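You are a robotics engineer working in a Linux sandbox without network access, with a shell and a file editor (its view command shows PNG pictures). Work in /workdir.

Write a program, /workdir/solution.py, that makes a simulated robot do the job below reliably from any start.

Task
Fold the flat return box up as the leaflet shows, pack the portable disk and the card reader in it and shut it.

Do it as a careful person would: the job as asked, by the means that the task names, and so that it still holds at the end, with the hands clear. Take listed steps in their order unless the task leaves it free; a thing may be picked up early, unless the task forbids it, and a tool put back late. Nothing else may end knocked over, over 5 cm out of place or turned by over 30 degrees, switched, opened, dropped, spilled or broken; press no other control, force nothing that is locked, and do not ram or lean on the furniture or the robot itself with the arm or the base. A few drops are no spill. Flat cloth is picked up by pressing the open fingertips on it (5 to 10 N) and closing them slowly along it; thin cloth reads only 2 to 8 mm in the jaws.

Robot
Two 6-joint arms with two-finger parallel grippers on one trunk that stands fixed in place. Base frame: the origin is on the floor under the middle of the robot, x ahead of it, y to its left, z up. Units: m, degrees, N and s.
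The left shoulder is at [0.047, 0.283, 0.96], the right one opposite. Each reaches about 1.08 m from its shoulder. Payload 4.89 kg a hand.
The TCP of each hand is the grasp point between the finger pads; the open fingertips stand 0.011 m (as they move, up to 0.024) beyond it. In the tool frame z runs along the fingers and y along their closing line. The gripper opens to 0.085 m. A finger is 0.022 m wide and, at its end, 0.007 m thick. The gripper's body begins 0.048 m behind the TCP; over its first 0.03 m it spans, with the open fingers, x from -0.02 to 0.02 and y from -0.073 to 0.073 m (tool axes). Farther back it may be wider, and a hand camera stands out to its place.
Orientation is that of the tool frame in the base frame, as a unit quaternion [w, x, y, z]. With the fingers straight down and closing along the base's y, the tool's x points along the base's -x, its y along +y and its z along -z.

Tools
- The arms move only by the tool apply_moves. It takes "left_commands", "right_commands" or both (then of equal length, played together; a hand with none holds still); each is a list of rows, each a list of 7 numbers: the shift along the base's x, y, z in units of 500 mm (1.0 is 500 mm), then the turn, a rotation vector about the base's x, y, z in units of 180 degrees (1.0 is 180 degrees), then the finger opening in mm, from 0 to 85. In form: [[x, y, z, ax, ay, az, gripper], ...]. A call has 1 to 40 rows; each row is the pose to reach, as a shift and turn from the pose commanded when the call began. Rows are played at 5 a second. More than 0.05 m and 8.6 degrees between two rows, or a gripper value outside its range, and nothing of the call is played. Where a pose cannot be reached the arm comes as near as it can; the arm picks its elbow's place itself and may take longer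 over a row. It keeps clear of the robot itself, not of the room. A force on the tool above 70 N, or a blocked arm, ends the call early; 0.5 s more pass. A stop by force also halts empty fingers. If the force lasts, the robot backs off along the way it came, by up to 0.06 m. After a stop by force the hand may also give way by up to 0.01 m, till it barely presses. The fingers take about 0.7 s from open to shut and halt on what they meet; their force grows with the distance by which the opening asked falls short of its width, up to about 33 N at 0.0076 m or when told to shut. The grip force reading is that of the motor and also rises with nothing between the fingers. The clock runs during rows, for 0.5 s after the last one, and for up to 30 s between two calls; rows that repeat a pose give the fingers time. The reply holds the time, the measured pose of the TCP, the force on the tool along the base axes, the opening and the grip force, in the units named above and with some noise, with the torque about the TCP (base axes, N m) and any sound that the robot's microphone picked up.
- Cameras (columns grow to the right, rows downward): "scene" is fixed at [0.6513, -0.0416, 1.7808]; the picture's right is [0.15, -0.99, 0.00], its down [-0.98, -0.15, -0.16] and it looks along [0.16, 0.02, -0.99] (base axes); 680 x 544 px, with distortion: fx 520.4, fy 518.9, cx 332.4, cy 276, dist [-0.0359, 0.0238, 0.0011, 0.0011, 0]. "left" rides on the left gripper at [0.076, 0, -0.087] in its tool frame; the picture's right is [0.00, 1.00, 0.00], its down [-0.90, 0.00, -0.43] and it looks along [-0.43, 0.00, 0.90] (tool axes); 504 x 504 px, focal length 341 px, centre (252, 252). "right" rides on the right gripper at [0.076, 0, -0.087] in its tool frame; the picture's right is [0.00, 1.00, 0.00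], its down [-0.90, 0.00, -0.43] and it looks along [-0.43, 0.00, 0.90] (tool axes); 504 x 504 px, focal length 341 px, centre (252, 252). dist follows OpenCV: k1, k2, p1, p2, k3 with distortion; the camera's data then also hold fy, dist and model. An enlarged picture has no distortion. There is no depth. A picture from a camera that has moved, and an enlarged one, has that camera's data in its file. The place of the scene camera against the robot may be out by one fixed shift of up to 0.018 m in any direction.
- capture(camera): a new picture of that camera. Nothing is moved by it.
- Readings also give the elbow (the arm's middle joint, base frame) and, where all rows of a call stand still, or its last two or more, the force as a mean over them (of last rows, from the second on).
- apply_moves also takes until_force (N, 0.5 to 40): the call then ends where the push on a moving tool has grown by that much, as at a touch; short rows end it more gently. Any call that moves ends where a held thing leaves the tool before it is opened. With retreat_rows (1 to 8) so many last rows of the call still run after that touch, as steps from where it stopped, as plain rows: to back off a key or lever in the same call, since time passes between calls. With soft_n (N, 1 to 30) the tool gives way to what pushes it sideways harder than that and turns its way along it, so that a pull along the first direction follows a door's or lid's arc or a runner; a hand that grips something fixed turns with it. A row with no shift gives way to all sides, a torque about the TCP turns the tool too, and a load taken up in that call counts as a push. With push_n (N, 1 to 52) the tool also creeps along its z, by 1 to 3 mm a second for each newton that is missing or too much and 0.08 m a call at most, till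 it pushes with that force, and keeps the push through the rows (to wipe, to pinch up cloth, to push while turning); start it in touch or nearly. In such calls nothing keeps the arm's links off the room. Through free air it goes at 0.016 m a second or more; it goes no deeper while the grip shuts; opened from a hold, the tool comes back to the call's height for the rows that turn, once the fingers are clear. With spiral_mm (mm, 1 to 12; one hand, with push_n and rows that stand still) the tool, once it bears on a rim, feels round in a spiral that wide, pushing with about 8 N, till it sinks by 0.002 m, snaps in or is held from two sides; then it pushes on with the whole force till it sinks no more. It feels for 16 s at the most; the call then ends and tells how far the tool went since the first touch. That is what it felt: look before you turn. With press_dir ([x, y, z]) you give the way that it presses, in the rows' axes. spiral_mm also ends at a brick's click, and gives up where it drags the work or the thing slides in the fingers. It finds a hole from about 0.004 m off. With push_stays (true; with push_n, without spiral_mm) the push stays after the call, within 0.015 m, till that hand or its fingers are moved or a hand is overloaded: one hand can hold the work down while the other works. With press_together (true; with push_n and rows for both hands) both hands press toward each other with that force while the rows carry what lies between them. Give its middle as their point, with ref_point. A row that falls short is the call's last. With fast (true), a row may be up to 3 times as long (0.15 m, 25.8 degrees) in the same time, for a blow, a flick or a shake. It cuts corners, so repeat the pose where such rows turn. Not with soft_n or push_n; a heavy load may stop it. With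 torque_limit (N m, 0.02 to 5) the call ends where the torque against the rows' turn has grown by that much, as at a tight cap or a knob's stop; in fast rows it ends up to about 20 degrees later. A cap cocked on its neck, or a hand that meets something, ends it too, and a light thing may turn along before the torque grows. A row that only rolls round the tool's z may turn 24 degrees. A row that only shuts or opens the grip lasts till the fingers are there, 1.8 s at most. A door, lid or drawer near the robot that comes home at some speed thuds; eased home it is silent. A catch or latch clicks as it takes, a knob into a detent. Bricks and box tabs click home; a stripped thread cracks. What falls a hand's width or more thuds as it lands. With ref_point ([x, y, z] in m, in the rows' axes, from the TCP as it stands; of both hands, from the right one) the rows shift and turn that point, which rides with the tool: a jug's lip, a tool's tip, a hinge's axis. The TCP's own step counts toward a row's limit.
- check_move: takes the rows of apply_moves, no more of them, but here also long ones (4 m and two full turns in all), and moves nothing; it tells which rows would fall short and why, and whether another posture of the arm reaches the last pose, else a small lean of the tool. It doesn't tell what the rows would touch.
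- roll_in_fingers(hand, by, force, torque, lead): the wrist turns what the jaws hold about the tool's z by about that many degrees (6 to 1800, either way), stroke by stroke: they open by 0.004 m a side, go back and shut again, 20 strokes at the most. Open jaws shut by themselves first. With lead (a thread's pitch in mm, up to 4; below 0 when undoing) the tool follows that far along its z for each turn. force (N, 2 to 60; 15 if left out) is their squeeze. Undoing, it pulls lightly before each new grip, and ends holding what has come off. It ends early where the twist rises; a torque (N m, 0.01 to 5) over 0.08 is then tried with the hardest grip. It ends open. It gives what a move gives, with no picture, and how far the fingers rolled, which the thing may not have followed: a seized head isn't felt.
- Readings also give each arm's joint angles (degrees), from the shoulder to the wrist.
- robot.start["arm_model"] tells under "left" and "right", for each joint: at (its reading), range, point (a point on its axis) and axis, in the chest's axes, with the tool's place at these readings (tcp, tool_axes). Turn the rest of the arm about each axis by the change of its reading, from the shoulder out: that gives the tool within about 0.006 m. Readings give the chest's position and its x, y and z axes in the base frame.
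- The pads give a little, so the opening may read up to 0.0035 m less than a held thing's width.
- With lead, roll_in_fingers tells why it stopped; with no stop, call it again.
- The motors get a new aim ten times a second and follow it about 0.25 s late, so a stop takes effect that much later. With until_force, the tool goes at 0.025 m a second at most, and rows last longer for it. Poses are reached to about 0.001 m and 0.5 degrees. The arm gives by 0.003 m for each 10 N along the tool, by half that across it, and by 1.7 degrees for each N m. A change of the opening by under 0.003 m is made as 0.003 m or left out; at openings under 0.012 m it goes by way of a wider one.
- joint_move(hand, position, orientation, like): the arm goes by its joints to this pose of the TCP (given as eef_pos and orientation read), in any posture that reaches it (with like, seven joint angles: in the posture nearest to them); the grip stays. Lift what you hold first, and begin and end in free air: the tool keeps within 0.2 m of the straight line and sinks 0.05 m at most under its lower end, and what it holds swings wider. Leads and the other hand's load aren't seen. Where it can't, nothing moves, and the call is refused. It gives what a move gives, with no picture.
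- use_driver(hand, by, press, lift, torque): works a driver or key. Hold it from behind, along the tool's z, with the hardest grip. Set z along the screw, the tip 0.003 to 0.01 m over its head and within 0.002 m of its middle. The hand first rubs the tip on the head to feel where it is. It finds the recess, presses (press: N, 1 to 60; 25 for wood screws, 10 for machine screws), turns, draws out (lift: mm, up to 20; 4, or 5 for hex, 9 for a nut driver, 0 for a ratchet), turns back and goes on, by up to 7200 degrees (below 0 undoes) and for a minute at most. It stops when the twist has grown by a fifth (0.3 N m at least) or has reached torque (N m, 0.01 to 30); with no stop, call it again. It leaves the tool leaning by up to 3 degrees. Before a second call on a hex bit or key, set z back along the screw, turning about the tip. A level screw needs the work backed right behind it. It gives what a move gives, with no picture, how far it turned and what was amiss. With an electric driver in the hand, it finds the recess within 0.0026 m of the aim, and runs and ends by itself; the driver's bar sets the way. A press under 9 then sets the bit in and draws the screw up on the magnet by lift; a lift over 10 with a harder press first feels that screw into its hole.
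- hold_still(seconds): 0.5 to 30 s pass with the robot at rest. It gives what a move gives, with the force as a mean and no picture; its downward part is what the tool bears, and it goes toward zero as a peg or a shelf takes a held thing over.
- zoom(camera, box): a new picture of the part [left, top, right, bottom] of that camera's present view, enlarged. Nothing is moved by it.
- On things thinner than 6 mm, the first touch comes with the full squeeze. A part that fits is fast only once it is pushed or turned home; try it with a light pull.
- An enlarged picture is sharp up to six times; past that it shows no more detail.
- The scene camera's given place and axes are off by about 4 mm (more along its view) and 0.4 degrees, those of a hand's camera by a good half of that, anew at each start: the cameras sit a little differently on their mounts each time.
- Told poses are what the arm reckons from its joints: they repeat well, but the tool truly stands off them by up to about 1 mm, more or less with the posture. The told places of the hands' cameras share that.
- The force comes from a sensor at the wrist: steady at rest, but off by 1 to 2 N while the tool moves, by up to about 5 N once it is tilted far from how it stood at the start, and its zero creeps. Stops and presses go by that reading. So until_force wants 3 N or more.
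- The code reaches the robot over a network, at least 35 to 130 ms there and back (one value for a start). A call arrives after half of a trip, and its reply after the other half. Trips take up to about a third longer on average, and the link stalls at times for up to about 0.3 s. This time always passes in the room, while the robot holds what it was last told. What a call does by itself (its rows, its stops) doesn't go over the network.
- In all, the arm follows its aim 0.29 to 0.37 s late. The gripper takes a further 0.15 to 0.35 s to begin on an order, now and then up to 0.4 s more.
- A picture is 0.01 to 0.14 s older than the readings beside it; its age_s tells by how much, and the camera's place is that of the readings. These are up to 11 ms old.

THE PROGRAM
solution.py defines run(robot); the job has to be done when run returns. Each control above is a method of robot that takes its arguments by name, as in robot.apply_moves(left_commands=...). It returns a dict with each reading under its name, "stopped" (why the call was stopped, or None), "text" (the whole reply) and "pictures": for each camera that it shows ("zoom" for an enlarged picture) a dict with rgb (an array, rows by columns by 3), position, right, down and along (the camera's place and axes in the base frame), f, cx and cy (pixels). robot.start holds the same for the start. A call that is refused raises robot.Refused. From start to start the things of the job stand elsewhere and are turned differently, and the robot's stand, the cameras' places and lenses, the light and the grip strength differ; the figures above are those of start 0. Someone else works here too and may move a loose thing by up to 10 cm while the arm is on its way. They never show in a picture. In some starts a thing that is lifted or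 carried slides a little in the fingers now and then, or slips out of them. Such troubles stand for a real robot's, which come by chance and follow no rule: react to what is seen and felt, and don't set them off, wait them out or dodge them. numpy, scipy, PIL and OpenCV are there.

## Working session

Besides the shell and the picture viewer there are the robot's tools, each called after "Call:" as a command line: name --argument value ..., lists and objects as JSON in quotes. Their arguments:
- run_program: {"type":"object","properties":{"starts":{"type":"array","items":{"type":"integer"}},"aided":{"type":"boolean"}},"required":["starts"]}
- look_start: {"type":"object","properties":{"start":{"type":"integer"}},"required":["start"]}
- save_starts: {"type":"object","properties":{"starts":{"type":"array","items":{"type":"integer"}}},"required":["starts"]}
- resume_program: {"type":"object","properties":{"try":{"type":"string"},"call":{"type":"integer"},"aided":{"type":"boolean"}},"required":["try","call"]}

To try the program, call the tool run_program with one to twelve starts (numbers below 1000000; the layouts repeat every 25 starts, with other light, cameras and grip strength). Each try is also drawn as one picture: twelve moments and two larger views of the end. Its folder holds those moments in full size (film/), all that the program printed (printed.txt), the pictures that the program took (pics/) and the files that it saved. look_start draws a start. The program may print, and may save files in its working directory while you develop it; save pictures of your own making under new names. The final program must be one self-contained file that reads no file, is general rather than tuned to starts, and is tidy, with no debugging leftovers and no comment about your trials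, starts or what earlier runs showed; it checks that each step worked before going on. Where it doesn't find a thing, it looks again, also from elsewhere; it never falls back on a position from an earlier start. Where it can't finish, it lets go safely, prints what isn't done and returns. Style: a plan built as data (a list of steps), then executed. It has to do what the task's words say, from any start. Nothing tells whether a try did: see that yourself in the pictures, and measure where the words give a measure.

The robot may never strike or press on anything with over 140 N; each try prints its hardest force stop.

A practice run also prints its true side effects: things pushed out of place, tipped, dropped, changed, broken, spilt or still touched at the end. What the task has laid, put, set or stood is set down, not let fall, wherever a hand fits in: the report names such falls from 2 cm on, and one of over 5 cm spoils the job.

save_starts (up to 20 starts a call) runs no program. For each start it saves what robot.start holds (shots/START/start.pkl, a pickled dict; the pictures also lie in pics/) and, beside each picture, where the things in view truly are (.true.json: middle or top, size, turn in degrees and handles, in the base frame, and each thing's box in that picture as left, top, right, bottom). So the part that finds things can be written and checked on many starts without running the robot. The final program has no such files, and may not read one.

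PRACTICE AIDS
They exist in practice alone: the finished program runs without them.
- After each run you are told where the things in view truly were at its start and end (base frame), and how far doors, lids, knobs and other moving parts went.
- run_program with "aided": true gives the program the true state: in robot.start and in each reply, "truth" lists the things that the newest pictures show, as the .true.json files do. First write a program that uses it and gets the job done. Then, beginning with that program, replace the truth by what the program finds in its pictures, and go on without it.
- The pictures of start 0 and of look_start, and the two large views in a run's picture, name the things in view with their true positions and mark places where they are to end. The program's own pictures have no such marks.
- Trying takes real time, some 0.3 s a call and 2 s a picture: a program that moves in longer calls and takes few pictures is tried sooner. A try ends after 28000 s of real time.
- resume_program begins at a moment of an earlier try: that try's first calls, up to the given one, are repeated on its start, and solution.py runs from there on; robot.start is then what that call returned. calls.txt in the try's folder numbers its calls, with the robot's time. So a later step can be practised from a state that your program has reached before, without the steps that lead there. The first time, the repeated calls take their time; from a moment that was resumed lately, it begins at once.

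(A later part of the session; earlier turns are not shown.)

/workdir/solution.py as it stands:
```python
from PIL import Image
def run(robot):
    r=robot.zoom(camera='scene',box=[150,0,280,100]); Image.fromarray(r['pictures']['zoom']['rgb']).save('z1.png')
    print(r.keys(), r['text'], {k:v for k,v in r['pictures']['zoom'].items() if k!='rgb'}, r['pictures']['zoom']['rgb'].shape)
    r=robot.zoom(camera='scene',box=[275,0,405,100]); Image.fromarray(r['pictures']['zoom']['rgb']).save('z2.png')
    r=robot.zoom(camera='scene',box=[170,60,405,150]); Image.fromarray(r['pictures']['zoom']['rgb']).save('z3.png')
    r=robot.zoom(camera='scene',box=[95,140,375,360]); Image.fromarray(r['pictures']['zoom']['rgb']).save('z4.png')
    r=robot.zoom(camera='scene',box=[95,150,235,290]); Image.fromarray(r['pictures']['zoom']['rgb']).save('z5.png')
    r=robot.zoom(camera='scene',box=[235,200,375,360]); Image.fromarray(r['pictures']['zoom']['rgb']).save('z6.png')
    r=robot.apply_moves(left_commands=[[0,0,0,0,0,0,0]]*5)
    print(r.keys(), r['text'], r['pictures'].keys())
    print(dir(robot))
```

View /workdir/v/z.png

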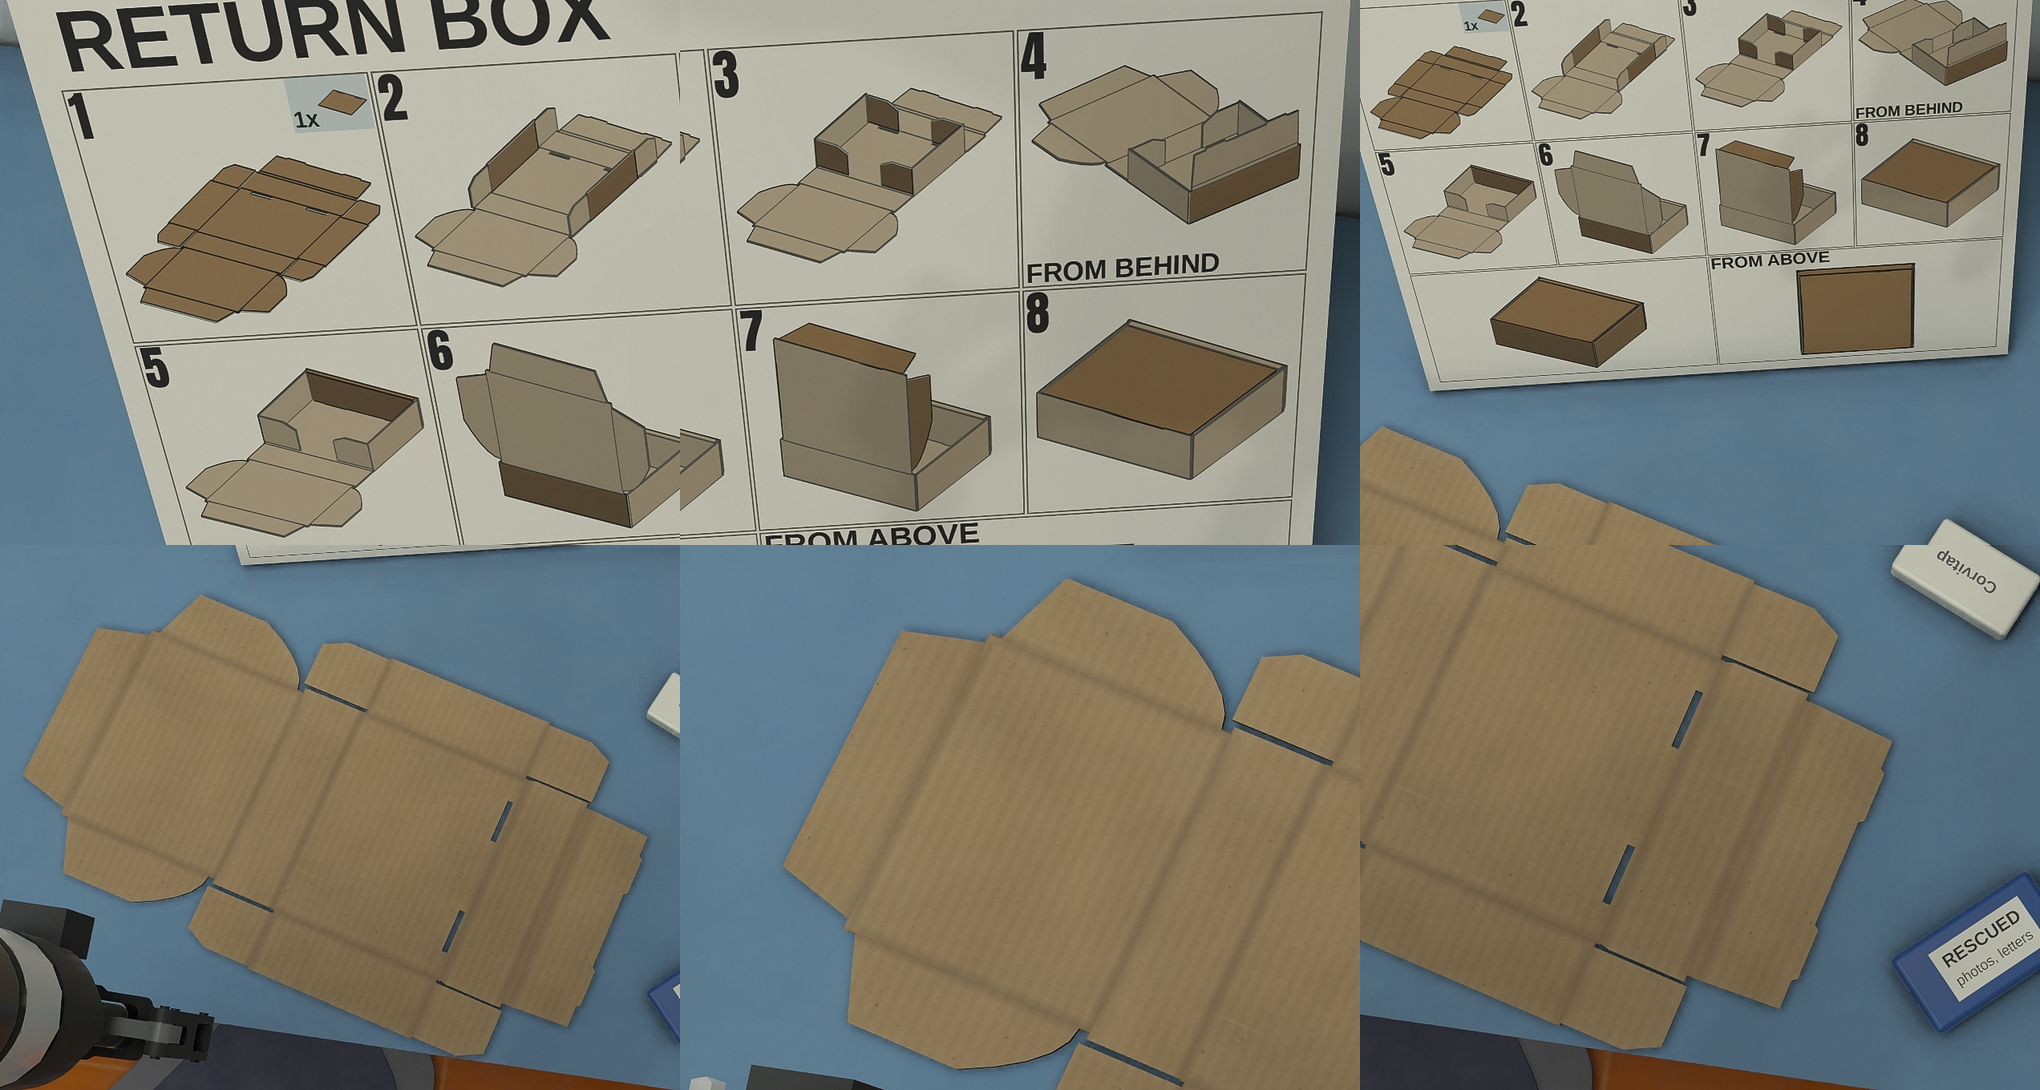

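```bash
cd /workdir; cat > geo0.py <<'E'
import json,pickle,numpy as np
from collections import defaultdict
acc=defaultdict(list)
for s in range(25):
    T={}
    for c in ['scene','left','right']:
        for t in json.load(open(f'shots/{s}/pics/000_{c}.true.json'))['things']: T[t['name']]=t
    b=T['flat return box']; c=np.array(b['centre'])
    # yaw from far parts
    vs=[np.array(T[n][k])-c for n in ['flat return box lid flap','flat return box lid','flat return box back wall'] if n in T for k in('centre','pivot')]
    vs+=[c-np.array(T[n][k]) for n in ['flat return box inner wall','flat return box wall top','flat return box front wall'] if n in T for k in('centre','pivot')]
    if not vs: continue
    v=np.sum(vs,0); a=np.arctan2(v[1],v[0])-np.pi/2
    R=np.array([[np.cos(a),-np.sin(a),0],[np.sin(a),np.cos(a),0],[0,0,1]])
    for n,t in T.items():
        if 'pivot' in t:
            acc[n].append(np.r_[(np.array(t['pivot'])-c)@R,(np.array(t['centre'])-c)@R,np.array(t['axis'])@R/1000,(np.array(t.get('handles',[c])[0])-c)@R])
for n,v in sorted(acc.items()):
    v=np.array(v)*1000
    print(n[16:].ljust(16),len(v),np.round(v.mean(0),1),np.round(v.std(0).max(),1))
E
python3 geo0.py
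cat > rect.py <<'E'
import json,numpy as np,cv2,glob
from PIL import Image
c=np.array([0.817,0.130,0.743]); a=np.radians(-14.7)
R=np.array([[np.cos(a),-np.sin(a),0],[np.sin(a),np.cos(a),0],[0,0,1]])
S=3
Y,X=np.meshgrid(np.arange(-210,340,1/S),np.arange(-170,170,1/S))
P=np.stack([X,Y,0*X],-1)/1000@R.T+c
d=json.load(open('runs/003_start0/pics/004_zoom.json')); im=cv2.imread('runs/003_start0/pics/004_zoom.png')
Q=P-d['position']; z=Q@d['along']
u=Q@d['right']/z*d['f']+d['cx']; v=Q@d['down']/z*d['f']+d['cy']
o=cv2.remap(im,u.astype('f4'),v.astype('f4'),cv2.INTER_CUBIC)
cv2.imwrite('v/rect.png',o)
E
python3 rect.py
```

```text
back wall        22 [-1.000e-01  7.650e+01  0.000e+00  1.000e-01  1.033e+02  0.000e+00
  1.000e+00  0.000e+00  0.000e+00  0.000e+00  0.000e+00  0.000e+00] 0.5
front wall       21 [ 1.000e-01 -7.660e+01  0.000e+00  0.000e+00 -1.033e+02  0.000e+00
 -1.000e+00 -0.000e+00  0.000e+00  0.000e+00  0.000e+00  0.000e+00] 0.5
inner wall       19 [-0.000e+00 -1.363e+02  0.000e+00 -1.000e-01 -1.626e+02  0.000e+00
 -1.000e+00 -0.000e+00  0.000e+00  1.000e-01 -1.807e+02  0.000e+00] 0.5
left back ear    22 [-118.8   73.2    0.  -118.   102.6    0.     1.     0.     0.  -107.5
  125.2    0. ] 0.5
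left front ear   23 [-118.8  -73.3    0.  -118.1 -102.5    0.    -1.    -0.     0.  -107.5
 -125.3    0. ] 0.5
left lid wing    22 [ -87.   201.3    0.  -107.3  204.4    0.    -0.     1.     0.  -124.
  217.     0. ] 0.5
left side        22 [ -91.5   -0.     0.  -118.2   -0.     0.    -0.     1.     0.     0.
    0.     0. ] 0.4
lid              22 [-1.000e-01  1.294e+02  0.000e+00  0.000e+00  2.013e+02  0.000e+00
  1.000e+00  0.000e+00  0.000e+00  0.000e+00  0.000e+00  0.000e+00] 0.5
lid flap         20 [ -0.  272.5   0.   -0.  294.6   0.    1.    0.    0.    0.  309.5   0. ] 0.6
right back ear   18 [118.7  73.1   0.  118.  102.5   0.    1.    0.    0.  113.7 125.2   0. ] 0.6
right front ear  4 [ 118.6  -72.8    0.   117.7 -102.1    0.    -1.    -0.     0.   113.7
 -124.8    0. ] 0.4
right lid wing   12 [ 87.1 201.2   0.  107.3 204.3   0.    0.   -1.    0.  123.8 216.9   0. ] 0.4
right side       11 [ 91.6  -0.2   0.  118.1  -0.    0.    0.   -1.    0.    0.    0.    0. ] 0.5
wall top         21 [-1.000e-01 -1.297e+02  0.000e+00 -0.000e+00 -1.330e+02  0.000e+00
 -1.000e+00 -0.000e+00  0.000e+00  0.000e+00  0.000e+00  0.000e+00] 0.5
```

View /workdir/v/rect.png

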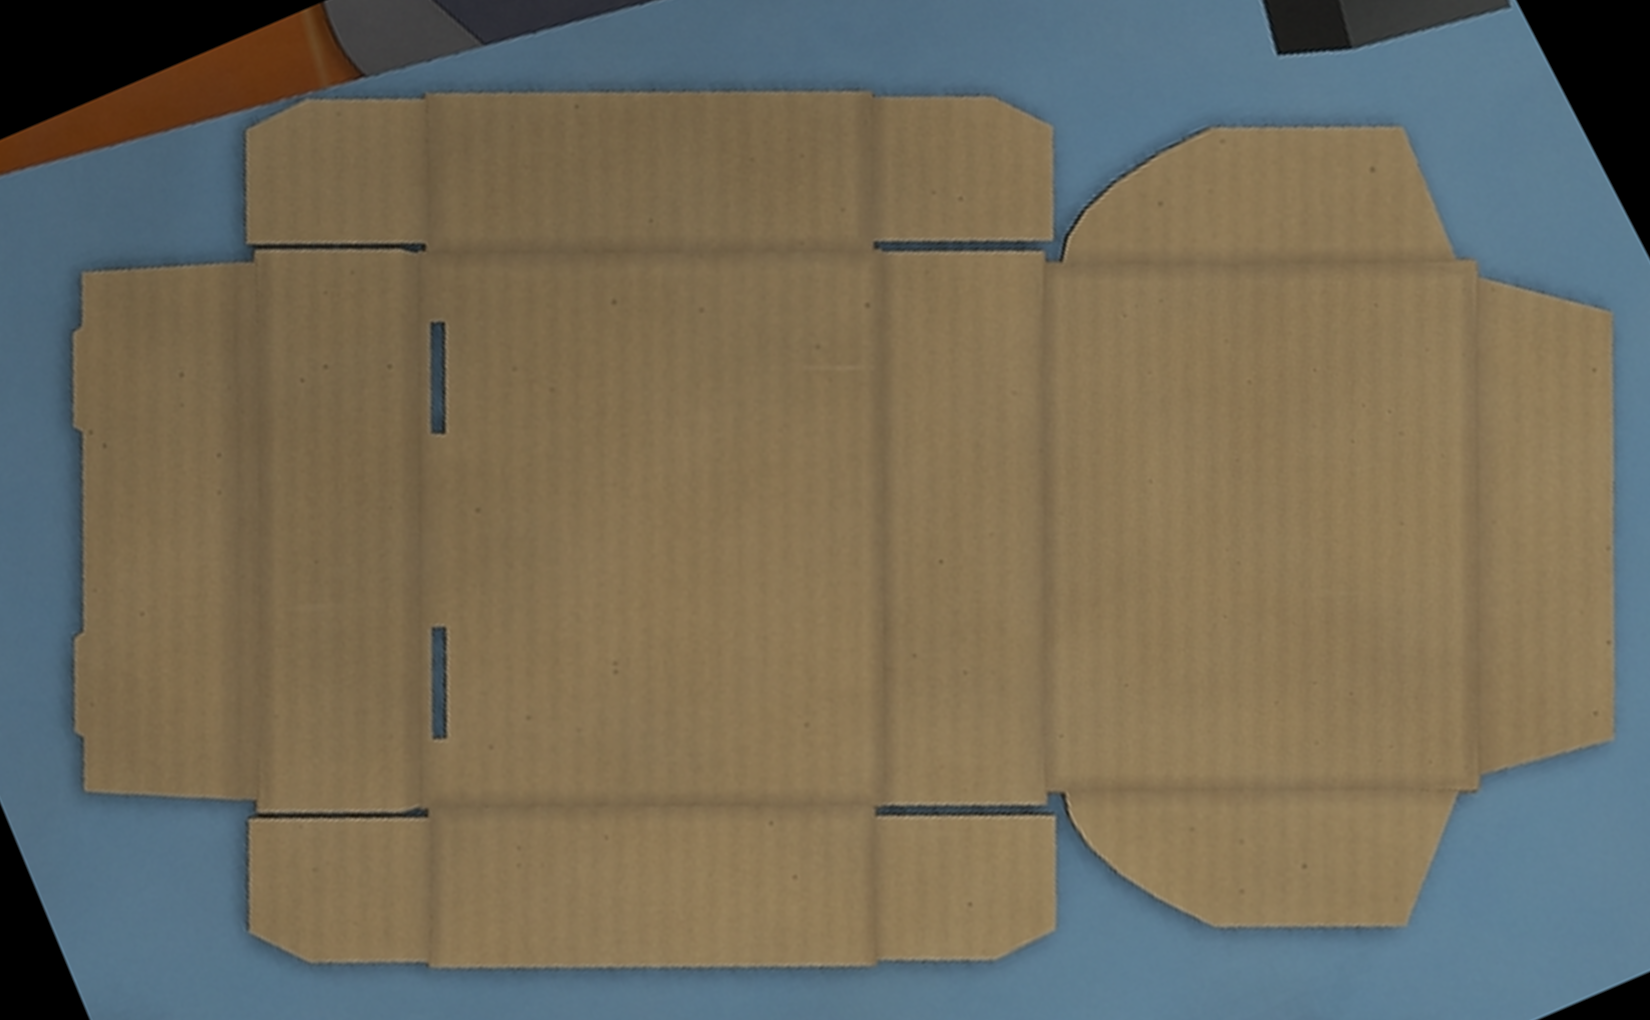

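View /workdir/runs/003_start0/film.png

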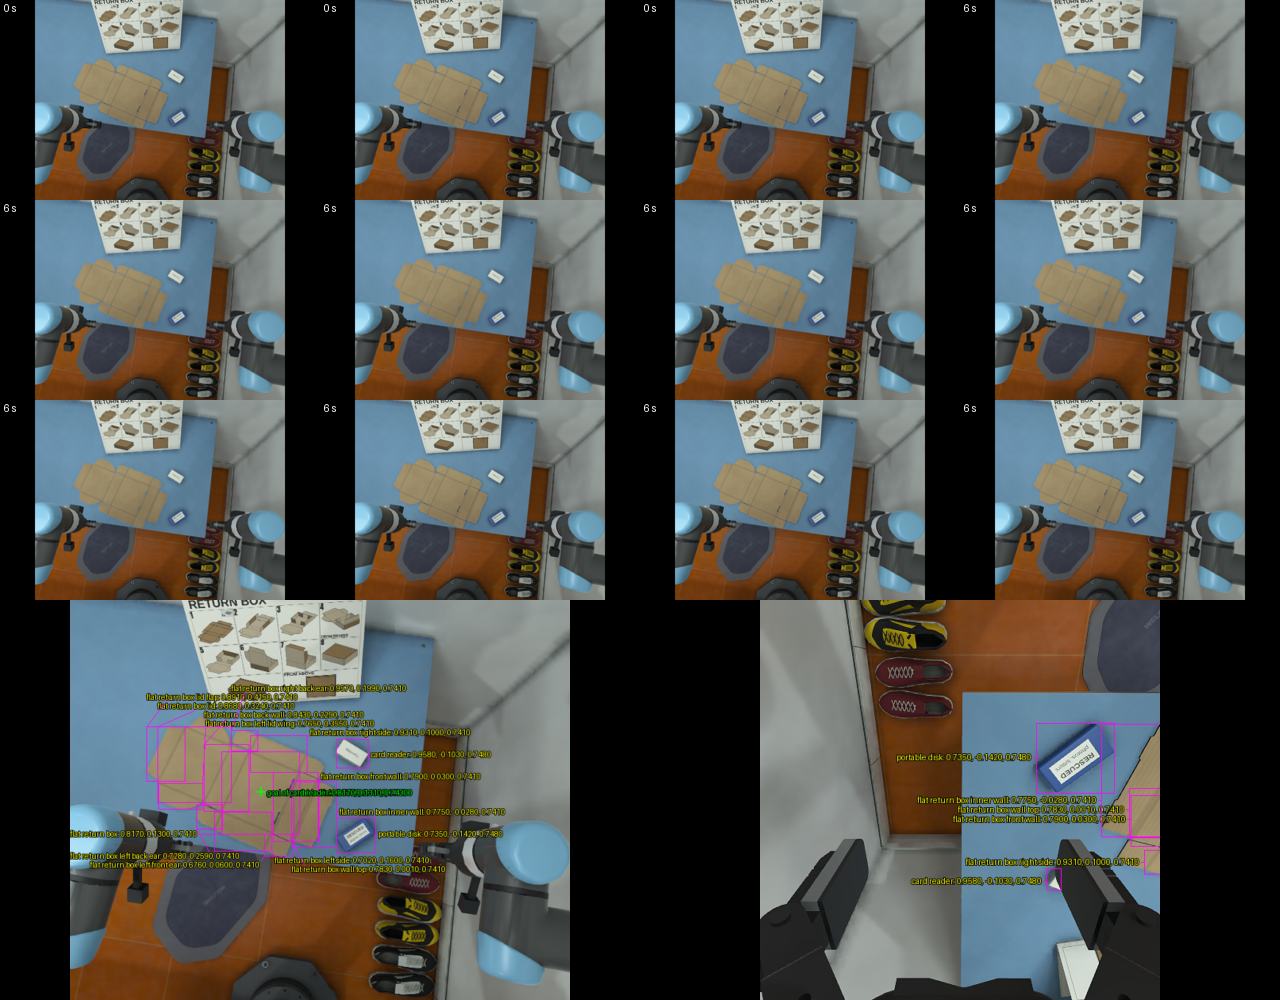

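```bash
cd /workdir; cat > lib0.py <<'E'
import numpy as np, cv2
from scipy.spatial.transform import Rotation as Rot
from PIL import Image
np.set_printoptions(precision=1,suppress=True,linewidth=200)
HANDS=('left','right')
def unit(v): v=np.asarray(v,float); return v/np.linalg.norm(v)
def rot(axis,deg): return Rot.from_rotvec(unit(axis)*np.radians(deg)).as_matrix()
def frame(z,xh):
    z=unit(z); x=unit(np.asarray(xh,float)-z*np.dot(z,xh)); return np.column_stack([x,np.cross(z,x),z])
def quat2R(q): return Rot.from_quat([q[1],q[2],q[3],q[0]]).as_matrix()
class Arm:
    def __init__(s,m,chest):
        k=[0,1,3,4,5,6]
        s.at=np.array(m['at'])[k]; s.rng=np.array(m['range'])[k]; s.pt=np.array(m['point'])[k]+chest
        s.ax=np.array([unit(m['axis'][i]) for i in k]); s.tcp=np.array(m['tcp'])+chest; s.R=np.array(m['tool_axes']).T
    def fk(s,q):
        R=np.eye(3); t=np.zeros(3); P=[];A=[]
        Rs=Rot.from_rotvec(s.ax*np.radians(q-s.at)[:,None]).as_matrix()
        for i in range(6):
            P.append(R@s.pt[i]+t); A.append(R@s.ax[i])
            t=t+R@(s.pt[i]-Rs[i]@s.pt[i]); R=R@Rs[i]
        return R@s.tcp+t,R@s.R,np.array(P),np.array(A)
    def ik(s,p,R,q,n=40):
        q=np.array(q,float)
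        for _ in range(n):
            pp,RR,P,A=s.fk(q)
            e=np.r_[p-pp,0.3*Rot.from_matrix(R@RR.T).as_rotvec()]
            if np.linalg.norm(e)<2e-4: return q,True
            J=np.vstack([np.cross(A,pp-P).T,0.3*A.T])
            d=np.degrees(J.T@np.linalg.solve(J@J.T+1e-4*np.eye(6),e))
            q=np.clip(q+d*min(1,20/np.abs(d).max()),s.rng[:,0],s.rng[:,1])
        return q,False
TIP=0.024
class Rig:
    def __init__(s,robot):
        s.r=robot; s.last=robot.start; s.n=0
        s.grip={h:min(85.,robot.start[h+'_finger_gap']*1000) for h in HANDS}
        s.grip={h:(0 if g<2 else g) for h,g in s.grip.items()}
    def pose(s,h): return np.array(s.last[h+'_eef_pos']),quat2R(s.last[h+'_orientation'])
    def tip(s,h): p,R=s.pose(h); return p+TIP*R[:,2]
    def force(s,h): return np.array(s.last.get(h+'_mean force',s.last[h+'_contact_force']))
    def rows(s,h,way,step,astep):
        p,R=s.pose(h); t=p+TIP*R[:,2]; g=s.grip[h]; out=[]
        for w in way:
            t2=np.array(w[0],float) if w[0] is not None else t; R2=w[1] if len(w)>1 and w[1] is not None else R; g2=w[2] if len(w)>2 else g
            rv=Rot.from_matrix(R2@R.T).as_rotvec()
            n=max(1,int(np.ceil(np.linalg.norm(t2-t)/step)),int(np.ceil(np.degrees(np.linalg.norm(rv))/astep)))
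            for k in range(1,n+1):
                Rk=Rot.from_rotvec(rv*k/n).as_matrix()@R
                out.append((t+(t2-t)*k/n-TIP*Rk[:,2],Rk,g2))
            t,R,g=t2,R2,g2
        return out
    def go(s,left=None,right=None,step=0.04,astep=7.5,hold=0,**kw):
        rows={h:s.rows(h,w,step,astep) for h,w in (('left',left),('right',right)) if w}
        n=max(len(v) for v in rows.values())+hold
        for v in rows.values(): v+= [v[-1]]*(n-len(v))
        base={h:s.pose(h) for h in rows}
        for i in range(0,n,40):
            cmd={}
            for h,v in rows.items():
                p0,R0=base[h]
                cmd[h+'_commands']=[[*((p-p0)/0.5).tolist(),*(Rot.from_matrix(R@R0.T).as_rotvec()/np.pi).tolist(),float(g)] for p,R,g in v[i:i+40]]
                base[h]=v[min(i+39,n-1)][:2]; s.grip[h]=v[min(i+39,n-1)][2]
            s.last=s.r.apply_moves(**cmd,**kw)
            if s.last['stopped']:
                print('  stopped:',s.last['stopped']); break
        for h,v in rows.items():
            e=np.linalg.norm(s.pose(h)[0]-v[-1][0])
            if e>0.004 and not s.last['stopped']: print('  short',h,round(e*1000,1), [l for l in s.last['text'].split('\n') if not l.startswith(('left_','right_','chest','clock'))])
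        for k in s.last:
            if 'sound' in k or 'heard' in k: print('  ',k,s.last[k])
        return s.last
    def truth(s,cams=('scene',),tag=None):
        T={}
        for c in cams:
            r=s.r.capture(camera=c)
            tr=r['truth']
            for t in (tr['things'] if isinstance(tr,dict) else tr): T[t['name'].replace('flat return box','').strip()]=t
            if tag: Image.fromarray(r['pictures'][c]['rgb']).save(f'{tag}_{c}.png')
        s.T=T
        print('T',tag,T.get('',{}).get('centre'),T.get('',{}).get('yaw'),T.get('',{}).get('tilt'),{''.join(w[0] for w in k.split())+('' if len(k)>3 else 'id'):t['now'] for k,t in T.items() if 'now' in t and abs(t['now'])>0.5})
        return T
    def snap(s,tag,box=(130,130,430,370)):
        r=s.r.zoom(camera='scene',box=list(box)); Image.fromarray(r['pictures']['zoom']['rgb']).save(f'{tag}.png')
class Box:
    def __init__(s,x,y,yaw): s.c=np.array([x,y,0.74]); s.R=rot([0,0,1],yaw)
    def p(s,*v): return s.c+s.R@np.array(v,float)/1000
    def d(s,*v): return s.R@np.array(v,float)
    def inv(s,p): return s.R.T@(p-s.c)*1000
def lean(az,tilt,roll=0):
    """hand leans toward azimuth az (deg) by tilt; camera side (tool x) toward azimuth roll+180"""
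    R0=rot([0,0,1],roll)@np.diag([-1.,1,-1])
    return rot([-np.sin(np.radians(az)),np.cos(np.radians(az)),0],tilt)@R0
E
cat > e1.py <<'E'
def run(robot):
    g=Rig(robot); B=Box(0.817,0.130,-14.7)
    print(type(robot.start['truth']))
    RR=lean(-80,35,0)
    RL=lean(165.3,25,-14.7+90)
    g.go(left=[(B.p(-165,30,150),RL,0)],right=[(B.p(40,-30,100),RR,0)])
    g.go(right=[(B.p(40,-30,25),RR,0)],left=[(B.p(-160,30,25),RL,0)])
    print(g.last['text'])
    g.go(right=[(B.p(40,-30,-5),RR,0)],until_force=8,step=0.003)
    print('R',B.inv(g.tip('right')),g.force('right'))
    g.go(left=[(B.p(-160,30,-5),RL,0)],until_force=3,step=0.003)
    print('L',B.inv(g.tip('left')),g.force('left'))
    z=B.inv(g.tip('left'))[2]+1.2
    g.go(left=[(B.p(-160,30,z),RL,0)],hold=2)
    print('L',B.inv(g.tip('left')),g.force('left'))
    g.truth(('scene','left'),'a')
    g.go(left=[(B.p(-140,30,z),RL,0)],until_force=3,step=0.002)
    print('L',B.inv(g.tip('left')),g.force('left'),g.force('right'))
    t=B.inv(g.tip('left')); r=-t[0]-91.5
    for a in (10,20,30):
        g.go(left=[(B.p(-91.5-(r-0.5)*np.cos(np.radians(a)),30,z+(r-0.5)*np.sin(np.radians(a))),RL,0)],step=0.003,hold=2)
        print('L',a,B.inv(g.tip('left')),g.force('left'),g.force('right'))
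        g.truth(('scene',),f'b{a}')
E
cat lib0.py e1.py > solution.py
```

```text
(no output)
```

Call:
run_program --starts '[0]' --aided true

```text
start 0: the program ran to its end; ended at 22 s after 14 calls; force stops 0; side effects: return box is still touched; picture: runs/004_start0/film.png
truly, at the start (base frame, m): flat return box middle [0.817, 0.13, 0.741], turned -15.0 degrees; portable disk middle [0.735, -0.142, 0.748], turned -48.0 degrees; flat return box inside top [0.817, 0.131, 0.743], turned -15.0 degrees; card reader middle [0.958, -0.103, 0.748], turned 65.0 degrees; flat return box left back ear middle [0.728, 0.259, 0.741], turned to 0.0 degrees (shut 90.0, open 0.0); flat return box left side middle [0.702, 0.16, 0.741], turned to -0.0 degrees (shut 90.0, open 0.0); flat return box left front ear middle [0.676, 0.06, 0.741], turned to -0.0 degrees (shut 90.0, open 0.0); flat return box left lid wing middle [0.765, 0.355, 0.741], turned to 0.0 degrees (shut 90.0, open 0.0); flat return box back wall middle [0.843, 0.229, 0.741], turned to -0.0 degrees (shut 90.0, open 0.0); flat return box lid middle [0.868, 0.324, 0.741], turned to 0.0 degrees (shut 90.0, open 0.0); flat return box front wall middle [0.79, 0.03, 0.741], turned to -0.0 degrees (shut 90.0, open 0.0); flat return box wall top middle [0.783, 0.001, 0.741], turned to -0.0 degrees (shut 90.0, open 0.0); flat return box inner wall middle [0.775, -0.028, 0.741], turned to -0.0 degrees (shut 90.0, open 0.0); flat return box lid flap middle [0.891, 0.415, 0.741], turned to 0.0 degrees (shut 90.0, open 0.0); flat return box right back ear middle [0.957, 0.199, 0.741], turned to 0.0 degrees (shut 90.0, open 0.0); flat return box right side middle [0.931, 0.1, 0.741],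 turned to -0.0 degrees (shut 90.0, open 0.0)
truly, at the end (base frame, m): flat return box middle [0.817, 0.13, 0.742], turned -15.0 degrees; portable disk middle [0.735, -0.142, 0.748], turned -48.0 degrees; flat return box inside top [0.817, 0.131, 0.743], turned -15.0 degrees; flat return box left side middle [0.702, 0.16, 0.742], turned to -0.0 degrees (shut 90.0, open 0.0); flat return box front wall middle [0.79, 0.03, 0.742], turned to 0.0 degrees (shut 90.0, open 0.0); flat return box right side middle [0.931, 0.1, 0.742], turned to 0.0 degrees (shut 90.0, open 0.0); flat return box left back ear middle [0.729, 0.259, 0.742], turned to 0.0 degrees (shut 90.0, open 0.0); flat return box wall top middle [0.783, 0.001, 0.742], turned to -0.0 degrees (shut 90.0, open 0.0); flat return box inner wall middle [0.775, -0.028, 0.742], turned to -0.0 degrees (shut 90.0, open 0.0); flat return box left front ear middle [0.676, 0.06, 0.742], turned to 0.0 degrees (shut 90.0, open 0.0); flat return box back wall middle [0.843, 0.229, 0.742], turned to 0.0 degrees (shut 90.0, open 0.0); flat return box right back ear middle [0.957, 0.199, 0.742], turned to 0.0 degrees (shut 90.0, open 0.0); flat return box left lid wing middle [0.765, 0.355, 0.742], turned to -0.0 degrees (shut 90.0, open 0.0); flat return box lid middle [0.868, 0.324, 0.742], turned to -0.0 degrees (shut 90.0, open 0.0); flat return box right lid wing middle [0.972, 0.3, 0.741], turned to 0.0 degrees (shut 90.0, open 0.0); flat return box lid flap middle [0.892, 0.415, 0.742], turned to 0.0 degrees (shut 90.0, open 0.0)
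truly, parts that move: flat return box left back ear turns from 90 (shut) to 0 (open) degrees: 0 at the start, 0 to 0 on the way, 0 at the end; flat return box left side turns from 90 (shut) to 0 (open) degrees: -0 at the start, -0 to -0 on the way, -0 at the end; flat return box left front ear turns from 90 (shut) to 0 (open) degrees: -0 at the start, -0 to -0 on the way, 0 at the end; flat return box left lid wing turns from 90 (shut) to 0 (open) degrees: 0 at the start, 0 to 0 on the way, -0 at the end; flat return box back wall turns from 90 (shut) to 0 (open) degrees: -0 at the start, -0 to -0 on the way, 0 at the end; flat return box lid turns from 90 (shut) to 0 (open) degrees: 0 at the start, 0 to 0 on the way, -0 at the end; flat return box front wall turns from 90 (shut) to 0 (open) degrees: -0 at the start, -0 to -0 on the way, 0 at the end; flat return box wall top turns from 90 (shut) to 0 (open) degrees: -0 at the start, -0 to -0 on the way, -0 at the end
<class 'list'>
clock: 4.8
left_eef_pos: [0.6604, 0.2024, 0.7868]
left_orientation: [0.13, -0.596, 0.773, -0.174]
left_contact_force: [0.4, 0.2, 0.9]
left_ft_torque: [-0.02, 0.11, -0.01]
left_finger_gap: 0.0
left_finger_force: 26.6
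left_joint angles: [6.3, 34.8, 0.0, 116.9, 176.4, 86.2, 82.4]
left_elbow: [0.3, 0.386, 1.309]
right_eef_pos: [0.8509, 0.0773, 0.7853]
right_orientation: [-0.053, -0.001, 0.953, 0.298]
right_contact_force: [0.9, 2.3, 0.8]
right_ft_torque: [-0.34, 0.08, 0.13]
right_finger_gap: 0.0
right_finger_force: 24.0
right_joint angles: [15.2, 72.5, 0.0, 33.9, 110.0, 54.9, 16.2]
right_elbow: [0.449, -0.307, 1.0879]
left joints allow a turn about the tool's z of: [250.0, -90.0]
right joints allow a turn about the tool's z of: [150.0, -190.0]
chest position: [0.0001, 0.0001, 0.9602]
chest axes: [[1.0, 0.0, 0.0], [0.0, 1.0, 0.0], [0.0, 0.0, 1.0]]
  stopped: stopped in row 11 (right hand): the force on the tool changed by as much as was asked; the commanded pose now lies on the row's line, as far along as the tool got
R [ 40.5 -29.7   5.7] [-0.2  2.5  2.3]
  stopped: stopped in row 11 (left hand): the force on the tool changed by as much as was asked; the commanded pose now lies on the row's line, as far along as the tool got
L [-160.2   30.2    1.6] [0.8 0.4 1.9]
L [-159.7   29.6    2.7] [0.5 0.5 0.9]
T a [0.817, 0.13, 0.741] -15.0 0 {}
  stopped: stopped in row 10 (left hand): the force on the tool changed by as much as was asked; the commanded pose now lies on the row's line, as far along as the tool got
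L [-141.6   30.     3.7] [1.9 0.5 2.4] [0.3 2.4 1.4]
L 10 [-140.7   30.5    9.7] [0.3 0.2 0.3] [0.3 2.4 0.6]
T b10 [0.817, 0.13, 0.742] -15.0 0 {}
L 20 [-138.2   30.4   19.9] [ 0.3  0.5 -0. ] [0.3 2.3 0.5]
T b20 [0.817, 0.13, 0.742] -15.0 0 {}
L 30 [-134.8   29.1   28.2] [0.1 0.7 0.1] [0.4 2.2 0.5]
T b30 [0.817, 0.13, 0.742] -15.0 0 {}
```

```bash
cd /workdir; cat > e1.py <<'E'
def run(robot):
    g=Rig(robot); B=Box(0.817,0.130,-14.7)
    RR=lean(-80,35,0)
    RL=lean(165.3,0,-14.7+90)
    g.go(left=[(B.p(-165,30,150),RL,0)],right=[(B.p(40,-30,100),RR,0)])
    g.go(right=[(B.p(40,-30,12),RR,0)],left=[(B.p(-160,30,12),RL,0)])
    g.go(right=[(B.p(40,-30,-5),RR,0)],until_force=8,step=0.003)
    g.go(right=[(None,None,0)],hold=5,push_n=20,push_stays=True,press_dir=[0,0,-1])
    print('R',B.inv(g.tip('right')),g.force('right'))
    g.go(left=[(B.p(-160,30,-5),RL,0)],until_force=3,step=0.003)
    print('L',B.inv(g.tip('left')),g.force('left'))
    z=B.inv(g.tip('left'))[2]+0.3
    g.go(left=[(B.p(-160,30,z),RL,0)],hold=2)
    print('L',B.inv(g.tip('left')),g.force('left'))
    g.go(left=[(B.p(-140,30,z),RL,0)],until_force=5,step=0.002)
    print('L',B.inv(g.tip('left')),g.force('left'),g.force('right'))
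    t=B.inv(g.tip('left')); r=53.5
    for a in (0,5,10,20,30,45):
        g.go(left=[(B.p(t[0]+r-(r-1.2)*np.cos(np.radians(a)),30,z+(r-1.2)*np.sin(np.radians(a))),RL,0)],step=0.003,hold=2)
        print('L',a,B.inv(g.tip('left')),g.force('left'),g.force('right'))
        if a in(10,30,45): g.truth(('scene',),f'b{a}')
    g.go(left=[(B.p(-170,30,60),RL,0)],step=0.01,hold=2)
    g.truth(('scene',),f'c')
E
cat lib0.py e1.py > solution.py
```

```text
(no output)
```

Call:
run_program --starts '[0]' --aided true

```text
start 0: the program ran to its end; ended at 28 s after 18 calls; force stops 0; side effects: return box is still touched; picture: runs/005_start0/film.png
truly, at the start (base frame, m): flat return box middle [0.817, 0.13, 0.741], turned -15.0 degrees; portable disk middle [0.735, -0.142, 0.748], turned -48.0 degrees; flat return box inside top [0.817, 0.131, 0.743], turned -15.0 degrees; card reader middle [0.958, -0.103, 0.748], turned 65.0 degrees; flat return box left back ear middle [0.728, 0.259, 0.741], turned to 0.0 degrees (shut 90.0, open 0.0); flat return box left side middle [0.702, 0.16, 0.741], turned to -0.0 degrees (shut 90.0, open 0.0); flat return box left front ear middle [0.676, 0.06, 0.741], turned to -0.0 degrees (shut 90.0, open 0.0); flat return box left lid wing middle [0.765, 0.355, 0.741], turned to 0.0 degrees (shut 90.0, open 0.0); flat return box back wall middle [0.843, 0.229, 0.741], turned to -0.0 degrees (shut 90.0, open 0.0); flat return box lid middle [0.868, 0.324, 0.741], turned to 0.0 degrees (shut 90.0, open 0.0); flat return box front wall middle [0.79, 0.03, 0.741], turned to -0.0 degrees (shut 90.0, open 0.0); flat return box wall top middle [0.783, 0.001, 0.741], turned to -0.0 degrees (shut 90.0, open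 0.0); flat return box inner wall middle [0.775, -0.028, 0.741], turned to -0.0 degrees (shut 90.0, open 0.0); flat return box lid flap middle [0.891, 0.415, 0.741], turned to 0.0 degrees (shut 90.0, open 0.0); flat return box right back ear middle [0.957, 0.199, 0.741], turned to 0.0 degrees (shut 90.0, open 0.0); flat return box right side middle [0.931, 0.1, 0.741], turned to -0.0 degrees (shut 90.0, open 0.0)
truly, at the end (base frame, m): flat return box middle [0.817, 0.13, 0.741], turned -15.0 degrees; portable disk middle [0.735, -0.142, 0.748], turned -48.0 degrees; flat return box inside top [0.817, 0.131, 0.743], turned -15.0 degrees; card reader middle [0.958, -0.103, 0.748], turned 65.0 degrees; flat return box front wall middle [0.791, 0.03, 0.741], turned to 0.0 degrees (shut 90.0, open 0.0); flat return box right side middle [0.931, 0.1, 0.741], turned to 0.0 degrees (shut 90.0, open 0.0); flat return box left side middle [0.703, 0.16, 0.741], turned to 0.0 degrees (shut 90.0, open 0.0); flat return box wall top middle [0.783, 0.001, 0.742], turned to -0.0 degrees (shut 90.0, open 0.0); flat return box left back ear middle [0.729, 0.259, 0.741], turned to 0.0 degrees (shut 90.0, open 0.0); flat return box inner wall middle [0.776, -0.028, 0.742], turned to -0.0 degrees (shut 90.0, open 0.0); flat return box back wall middle [0.843, 0.23, 0.741], turned to 0.0 degrees (shut 90.0, open 0.0); flat return box right back ear middle [0.957, 0.199, 0.741], turned to 0.0 degrees (shut 90.0, open 0.0); flat return box left front ear middle [0.677, 0.06, 0.742], turned to 0.0 degrees (shut 90.0, open 0.0); flat return box left lid wing middle [0.765, 0.355, 0.742], turned to -0.0 degrees (shut 90.0, open 0.0); flat return box lid middle [0.868, 0.324, 0.742], turned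 to -0.0 degrees (shut 90.0, open 0.0); flat return box right lid wing middle [0.972, 0.3, 0.741], turned to 0.0 degrees (shut 90.0, open 0.0)
truly, parts that move: flat return box left back ear turns from 90 (shut) to 0 (open) degrees: 0 at the start, 0 to 0 on the way, 0 at the end; flat return box left side turns from 90 (shut) to 0 (open) degrees: -0 at the start, -0 to -0 on the way, 0 at the end; flat return box left front ear turns from 90 (shut) to 0 (open) degrees: -0 at the start, -0 to -0 on the way, 0 at the end; flat return box left lid wing turns from 90 (shut) to 0 (open) degrees: 0 at the start, 0 to 0 on the way, -0 at the end; flat return box back wall turns from 90 (shut) to 0 (open) degrees: -0 at the start, -0 to -0 on the way, 0 at the end; flat return box lid turns from 90 (shut) to 0 (open) degrees: 0 at the start, 0 to 0 on the way, -0 at the end; flat return box front wall turns from 90 (shut) to 0 (open) degrees: -0 at the start, -0 to -0 on the way, 0 at the end; flat return box wall top turns from 90 (shut) to 0 (open) degrees: -0 at the start, -0 to -0 on the way, -0 at the end
  stopped: stopped in row 6 (right hand): the force on the tool changed by as much as was asked; the commanded pose now lies on the row's line, as far along as the tool got
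R [ 40.4 -29.7   4.3] [-5.7  0.4 16.1]
  stopped: stopped in row 6 (left hand): the force on the tool changed by as much as was asked; the commanded pose now lies on the row's line, as far along as the tool got
L [-160.3   29.9   -0.2] [-1.2  0.   2.3]
L [-159.7   30.3    0.3] [-0.2  0.4  0.6]
  stopped: stopped in row 5 (left hand): the force on the tool changed by as much as was asked; the commanded pose now lies on the row's line, as far along as the tool got
L [-154.6   29.6   -0.2] [ 0.5 -0.1  1.9] [-6.3  0.4 19.8]
L 0 [-153.5   30.4    0.4] [-0.4  0.5  0.2] [-6.3  0.5 20.2]
L 5 [-153.1   29.9    4.5] [-0.4  0.3  0.2] [-6.1  0.6 20.2]
L 10 [-153.1   29.8    9. ] [-0.1  0.1 -0.1] [-5.9  0.7 20.1]
T b10 [0.817, 0.13, 0.741] -15.0 0 {}
L 20 [-150.2   30.2   18.6] [-0.5  0.3 -0.1] [-5.7  0.8 20. ]
L 30 [-145.9   29.9   26.1] [-0.1  0.5 -0.1] [-5.5  0.9 20. ]
T b30 [0.817, 0.13, 0.741] -15.0 0 {}
L 45 [-138.1   30.    36.9] [-0.3  0.4  0.1] [-5.2  0.9 19.9]
T b45 [0.817, 0.13, 0.741] -15.0 0 {}
T c [0.817, 0.13, 0.741] -15.0 0 {}
```

```bash
cd /workdir; cat > e1.py <<'E'
def run(robot):
    g=Rig(robot); B=Box(0.817,0.130,-14.7)
    RR=lean(-80,35,0)
    RL=lean(165.3,0,-14.7+90)
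    g.go(left=[(B.p(-165,30,150),RL,0)],right=[(B.p(40,-30,100),RR,0)])
    g.go(right=[(B.p(40,-30,8),RR,0)],left=[(B.p(-160,30,12),RL,0)])
    g.go(right=[(None,None,0)],hold=8,push_n=20,push_stays=True,press_dir=[0,0,-1])
    print('R',B.inv(g.tip('right')),g.force('right'))
    z=0.6
    g.go(left=[(B.p(-160,30,z),RL,0)],hold=2,step=0.003)
    print('L',B.inv(g.tip('left')),g.force('left'))
    for x in np.arange(-154,-143,1.):
        g.go(left=[(B.p(x,30,z),RL,0)],hold=3,step=0.003)
        print('L',x,B.inv(g.tip('left')),g.force('left'),g.force('right'))
        if g.force('left')@B.d(-1,0,0)>6: break
    r=53.5-(x+152)
    for a in (2,5,10,20,30,45):
        g.go(left=[(B.p(x+r-r*np.cos(np.radians(a)),30,z+r*np.sin(np.radians(a))),RL,0)],step=0.003,hold=2)
        print('L',a,B.inv(g.tip('left')),g.force('left'),g.force('right'))
        if a in(10,30,45): g.truth(('scene',),f'b{a}')
    g.go(left=[(B.p(-170,30,60),RL,0)],step=0.01,hold=2)
    g.truth(('scene',),f'c')
E
cat lib0.py e1.py > solution.py
```

```text
(no output)
```

Call:
run_program --starts '[0]' --aided true

```text
start 0: the program ran to its end; ended at 35 s after 22 calls; force stops 0; side effects: return box is still touched; picture: runs/006_start0/film.png
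truly, at the start (base frame, m): flat return box middle [0.817, 0.13, 0.741], turned -15.0 degrees; portable disk middle [0.735, -0.142, 0.748], turned -48.0 degrees; flat return box inside top [0.817, 0.131, 0.743], turned -15.0 degrees; card reader middle [0.958, -0.103, 0.748], turned 65.0 degrees; flat return box left back ear middle [0.728, 0.259, 0.741], turned to 0.0 degrees (shut 90.0, open 0.0); flat return box left side middle [0.702, 0.16, 0.741], turned to -0.0 degrees (shut 90.0, open 0.0); flat return box left front ear middle [0.676, 0.06, 0.741], turned to -0.0 degrees (shut 90.0, open 0.0); flat return box left lid wing middle [0.765, 0.355, 0.741], turned to 0.0 degrees (shut 90.0, open 0.0); flat return box back wall middle [0.843, 0.229, 0.741], turned to -0.0 degrees (shut 90.0, open 0.0); flat return box lid middle [0.868, 0.324, 0.741], turned to 0.0 degrees (shut 90.0, open 0.0); flat return box front wall middle [0.79, 0.03, 0.741], turned to -0.0 degrees (shut 90.0, open 0.0); flat return box wall top middle [0.783, 0.001, 0.741], turned to -0.0 degrees (shut 90.0, open 0.0); flat return box inner wall middle [0.775, -0.028, 0.741], turned to -0.0 degrees (shut 90.0, open 0.0); flat return box lid flap middle [0.891, 0.415, 0.741], turned to 0.0 degrees (shut 90.0, open 0.0); flat return box right back ear middle [0.957, 0.199, 0.741], turned to 0.0 degrees (shut 90.0, open 0.0); flat return box right side middle [0.931, 0.1, 0.741], turned to -0.0 degrees (shut 90.0, open 0.0)
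truly, at the end (base frame, m): flat return box middle [0.818, 0.129, 0.741], turned -15.0 degrees; portable disk middle [0.735, -0.142, 0.748], turned -48.0 degrees; flat return box inside top [0.819, 0.131, 0.743], turned -15.0 degrees; card reader middle [0.958, -0.103, 0.748], turned 65.0 degrees; flat return box front wall middle [0.792, 0.03, 0.741], turned to 0.0 degrees (shut 90.0, open 0.0); flat return box right side middle [0.933, 0.099, 0.741], turned to 0.0 degrees (shut 90.0, open 0.0); flat return box left side middle [0.705, 0.159, 0.749], turned to 17.2 degrees (shut 90.0, open 0.0); flat return box wall top middle [0.784, 0.001, 0.742], turned to -0.0 degrees (shut 90.0, open 0.0); flat return box left back ear middle [0.732, 0.259, 0.749], turned to 0.0 degrees (shut 90.0, open 0.0); flat return box inner wall middle [0.777, -0.028, 0.742], turned to -0.0 degrees (shut 90.0, open 0.0); flat return box back wall middle [0.845, 0.229, 0.741], turned to 0.0 degrees (shut 90.0, open 0.0); flat return box left front ear middle [0.679, 0.06, 0.749], turned to -0.0 degrees (shut 90.0, open 0.0); flat return box right back ear middle [0.959, 0.198, 0.742], turned to 0.0 degrees (shut 90.0, open 0.0); flat return box left lid wing middle [0.768, 0.355, 0.742], turned to -0.0 degrees (shut 90.0, open 0.0); flat return box lid middle [0.87, 0.324, 0.742], turned to -0.0 degrees (shut 90.0, open 0.0); flat return box right lid wing middle [0.975, 0.299, 0.742], turned to 0.0 degrees (shut 90.0, open 0.0)
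truly, parts that move: flat return box left back ear turns from 90 (shut) to 0 (open) degrees: 0 at the start, 0 to 0 on the way, 0 at the end; flat return box left side turns from 90 (shut) to 0 (open) degrees: -0 at the start, -0 to 42.1 on the way, 17.2 at the end; flat return box left front ear turns from 90 (shut) to 0 (open) degrees: -0 at the start, -0 to -0 on the way, -0 at the end; flat return box left lid wing turns from 90 (shut) to 0 (open) degrees: 0 at the start, 0 to 0 on the way, -0 at the end; flat return box back wall turns from 90 (shut) to 0 (open) degrees: -0 at the start, -0 to -0 on the way, 0 at the end; flat return box lid turns from 90 (shut) to 0 (open) degrees: 0 at the start, 0 to 0 on the way, -0 at the end; flat return box front wall turns from 90 (shut) to 0 (open) degrees: -0 at the start, -0 to -0 on the way, 0 at the end; flat return box wall top turns from 90 (shut) to 0 (open) degrees: -0 at the start, -0 to -0 on the way, -0 at the end
R [ 41.6 -29.2   4.3] [-5.5  0.1 16.3]
L [-159.8   29.7    1.3] [0.1 0.6 0.9]
L -154.0 [-154.3   30.3   -0.1] [-0.3  0.1 -0. ] [-4.   1.1 19.3]
L -153.0 [-152.5   30.     0.6] [-0.5  0.3  0.2] [-3.8  1.1 19.1]
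L -152.0 [-152.8   29.9    1.1] [-0.3  0.3  0.6] [-3.7  1.1 19.1]
L -151.0 [-150.5   29.8    0. ] [-0.6  0.3  0.3] [-3.6  1.1 19. ]
L -150.0 [-150.2   29.9    0.5] [-2.2  0.2 -0.1] [-3.5  1.2 19. ]
L -149.0 [-150.    30.     0.8] [-5.1  1.9  0.3] [-3.2  1.2 18.8]
L -148.0 [-149.6   30.2    0.8] [-8.1  2.6  0.2] [-2.7  1.3 18.6]
L 2 [-148.5   30.4    1.5] [-9.4  5.3 -0.1] [-2.7  0.8 19.5]
L 5 [-147.7   30.5    4.8] [-9.4  6.4 -1. ] [-2.4  0.7 20.1]
L 10 [-147.    30.4    8.8] [-8.9  6.8 -0.9] [-1.7  0.6 20. ]
T b10 [0.818, 0.129, 0.741] -15.0 0 {'ls': 9.7}
L 20 [-144.8   29.7   18. ] [-8.   5.4 -1.3] [-1.2  0.7 19.9]
L 30 [-140.9   29.3   25.8] [-7.8  3.6 -0.3] [-0.8  0.8 19.9]
T b30 [0.818, 0.129, 0.741] -15.0 0 {'ls': 28.0}
L 45 [-133.    29.4   36.1] [-7.6  2.1  2.3] [-0.3  0.9 19.6]
T b45 [0.818, 0.129, 0.741] -15.0 0 {'ls': 42.1}
T c [0.818, 0.129, 0.741] -15.0 0 {'ls': 17.2}
```

```bash
cd /workdir; python3 - <<'E'
s=open('lib0.py').read()
s=s.replace("""        s.grip={h:(0 if g<2 else g) for h,g in s.grip.items()}
""","""        s.grip={h:(0 if g<2 else g) for h,g in s.grip.items()}
        s.cmd={h:s.pose(h) for h in HANDS}
""")
s=s.replace("p,R=s.pose(h); t=p+TIP*R[:,2]; g=s.grip[h]; out=[]","p,R=s.cmd[h]; t=p+TIP*R[:,2]; g=s.grip[h]; out=[]")
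s=s.replace("base={h:s.pose(h) for h in rows}","base=s.cmd")
s=s.replace("""        for h,v in rows.items():
            e=np""","""        for h,v in rows.items():
            if s.last['stopped'] or 'push_n' in kw: s.cmd[h]=s.pose(h)
            e=np""")
s=s.replace("print('  stopped:',s.last['stopped'])","print('  stopped:',s.last['stopped'][:70])")
open('lib0.py','w').write(s)
E
cat > e1.py <<'E'
def run(robot):
    g=Rig(robot); B=Box(0.8183,0.1293,-14.7)
    RL=lean(165.3,0,-14.7+90)
    def tipat(a,r=50):
        a=np.radians(a)
        if a<np.radians(80): return B.p(-91.5-52*np.cos(a)-1.5*np.sin(a)-6.0,0,1.5+53.5*np.sin(a)-8)
        return B.p(-91.5-r*np.cos(a)-1.5*np.sin(a)-6.0,0,1.5+r*np.sin(a)-1.5*np.cos(a))
    g.go(left=[(B.p(-170,0,10),RL,0),(tipat(17),RL,0)],step=0.01)
    for lo,hi in ((17,60),(30,90),(50,110),(60,130),(80,150),(100,170)):
        g.go(left=[(tipat(a,45),RL,0) for a in np.arange(lo,hi+1,5)],step=0.01,hold=3)
        print('L',hi,B.inv(g.tip('left')),B.R.T@g.force('left'))
        g.truth(('scene','right'),f'b{hi}')
        g.go(left=[(tipat(a,45),RL,0) for a in np.arange(hi,max(hi-70,25),-10)],step=0.01,hold=3)
        print('  back',B.R.T@g.force('left'))
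        g.truth(('right',),None)
    g.go(left=[(B.p(-150,0,90),RL,0)],step=0.01,hold=2)
    g.truth(('scene',),f'c')
    robot.hold_still(seconds=20)
    g.truth(('scene',),f'd')
E
cat lib0.py e1.py > solution.py
```

```text
(no output)
```

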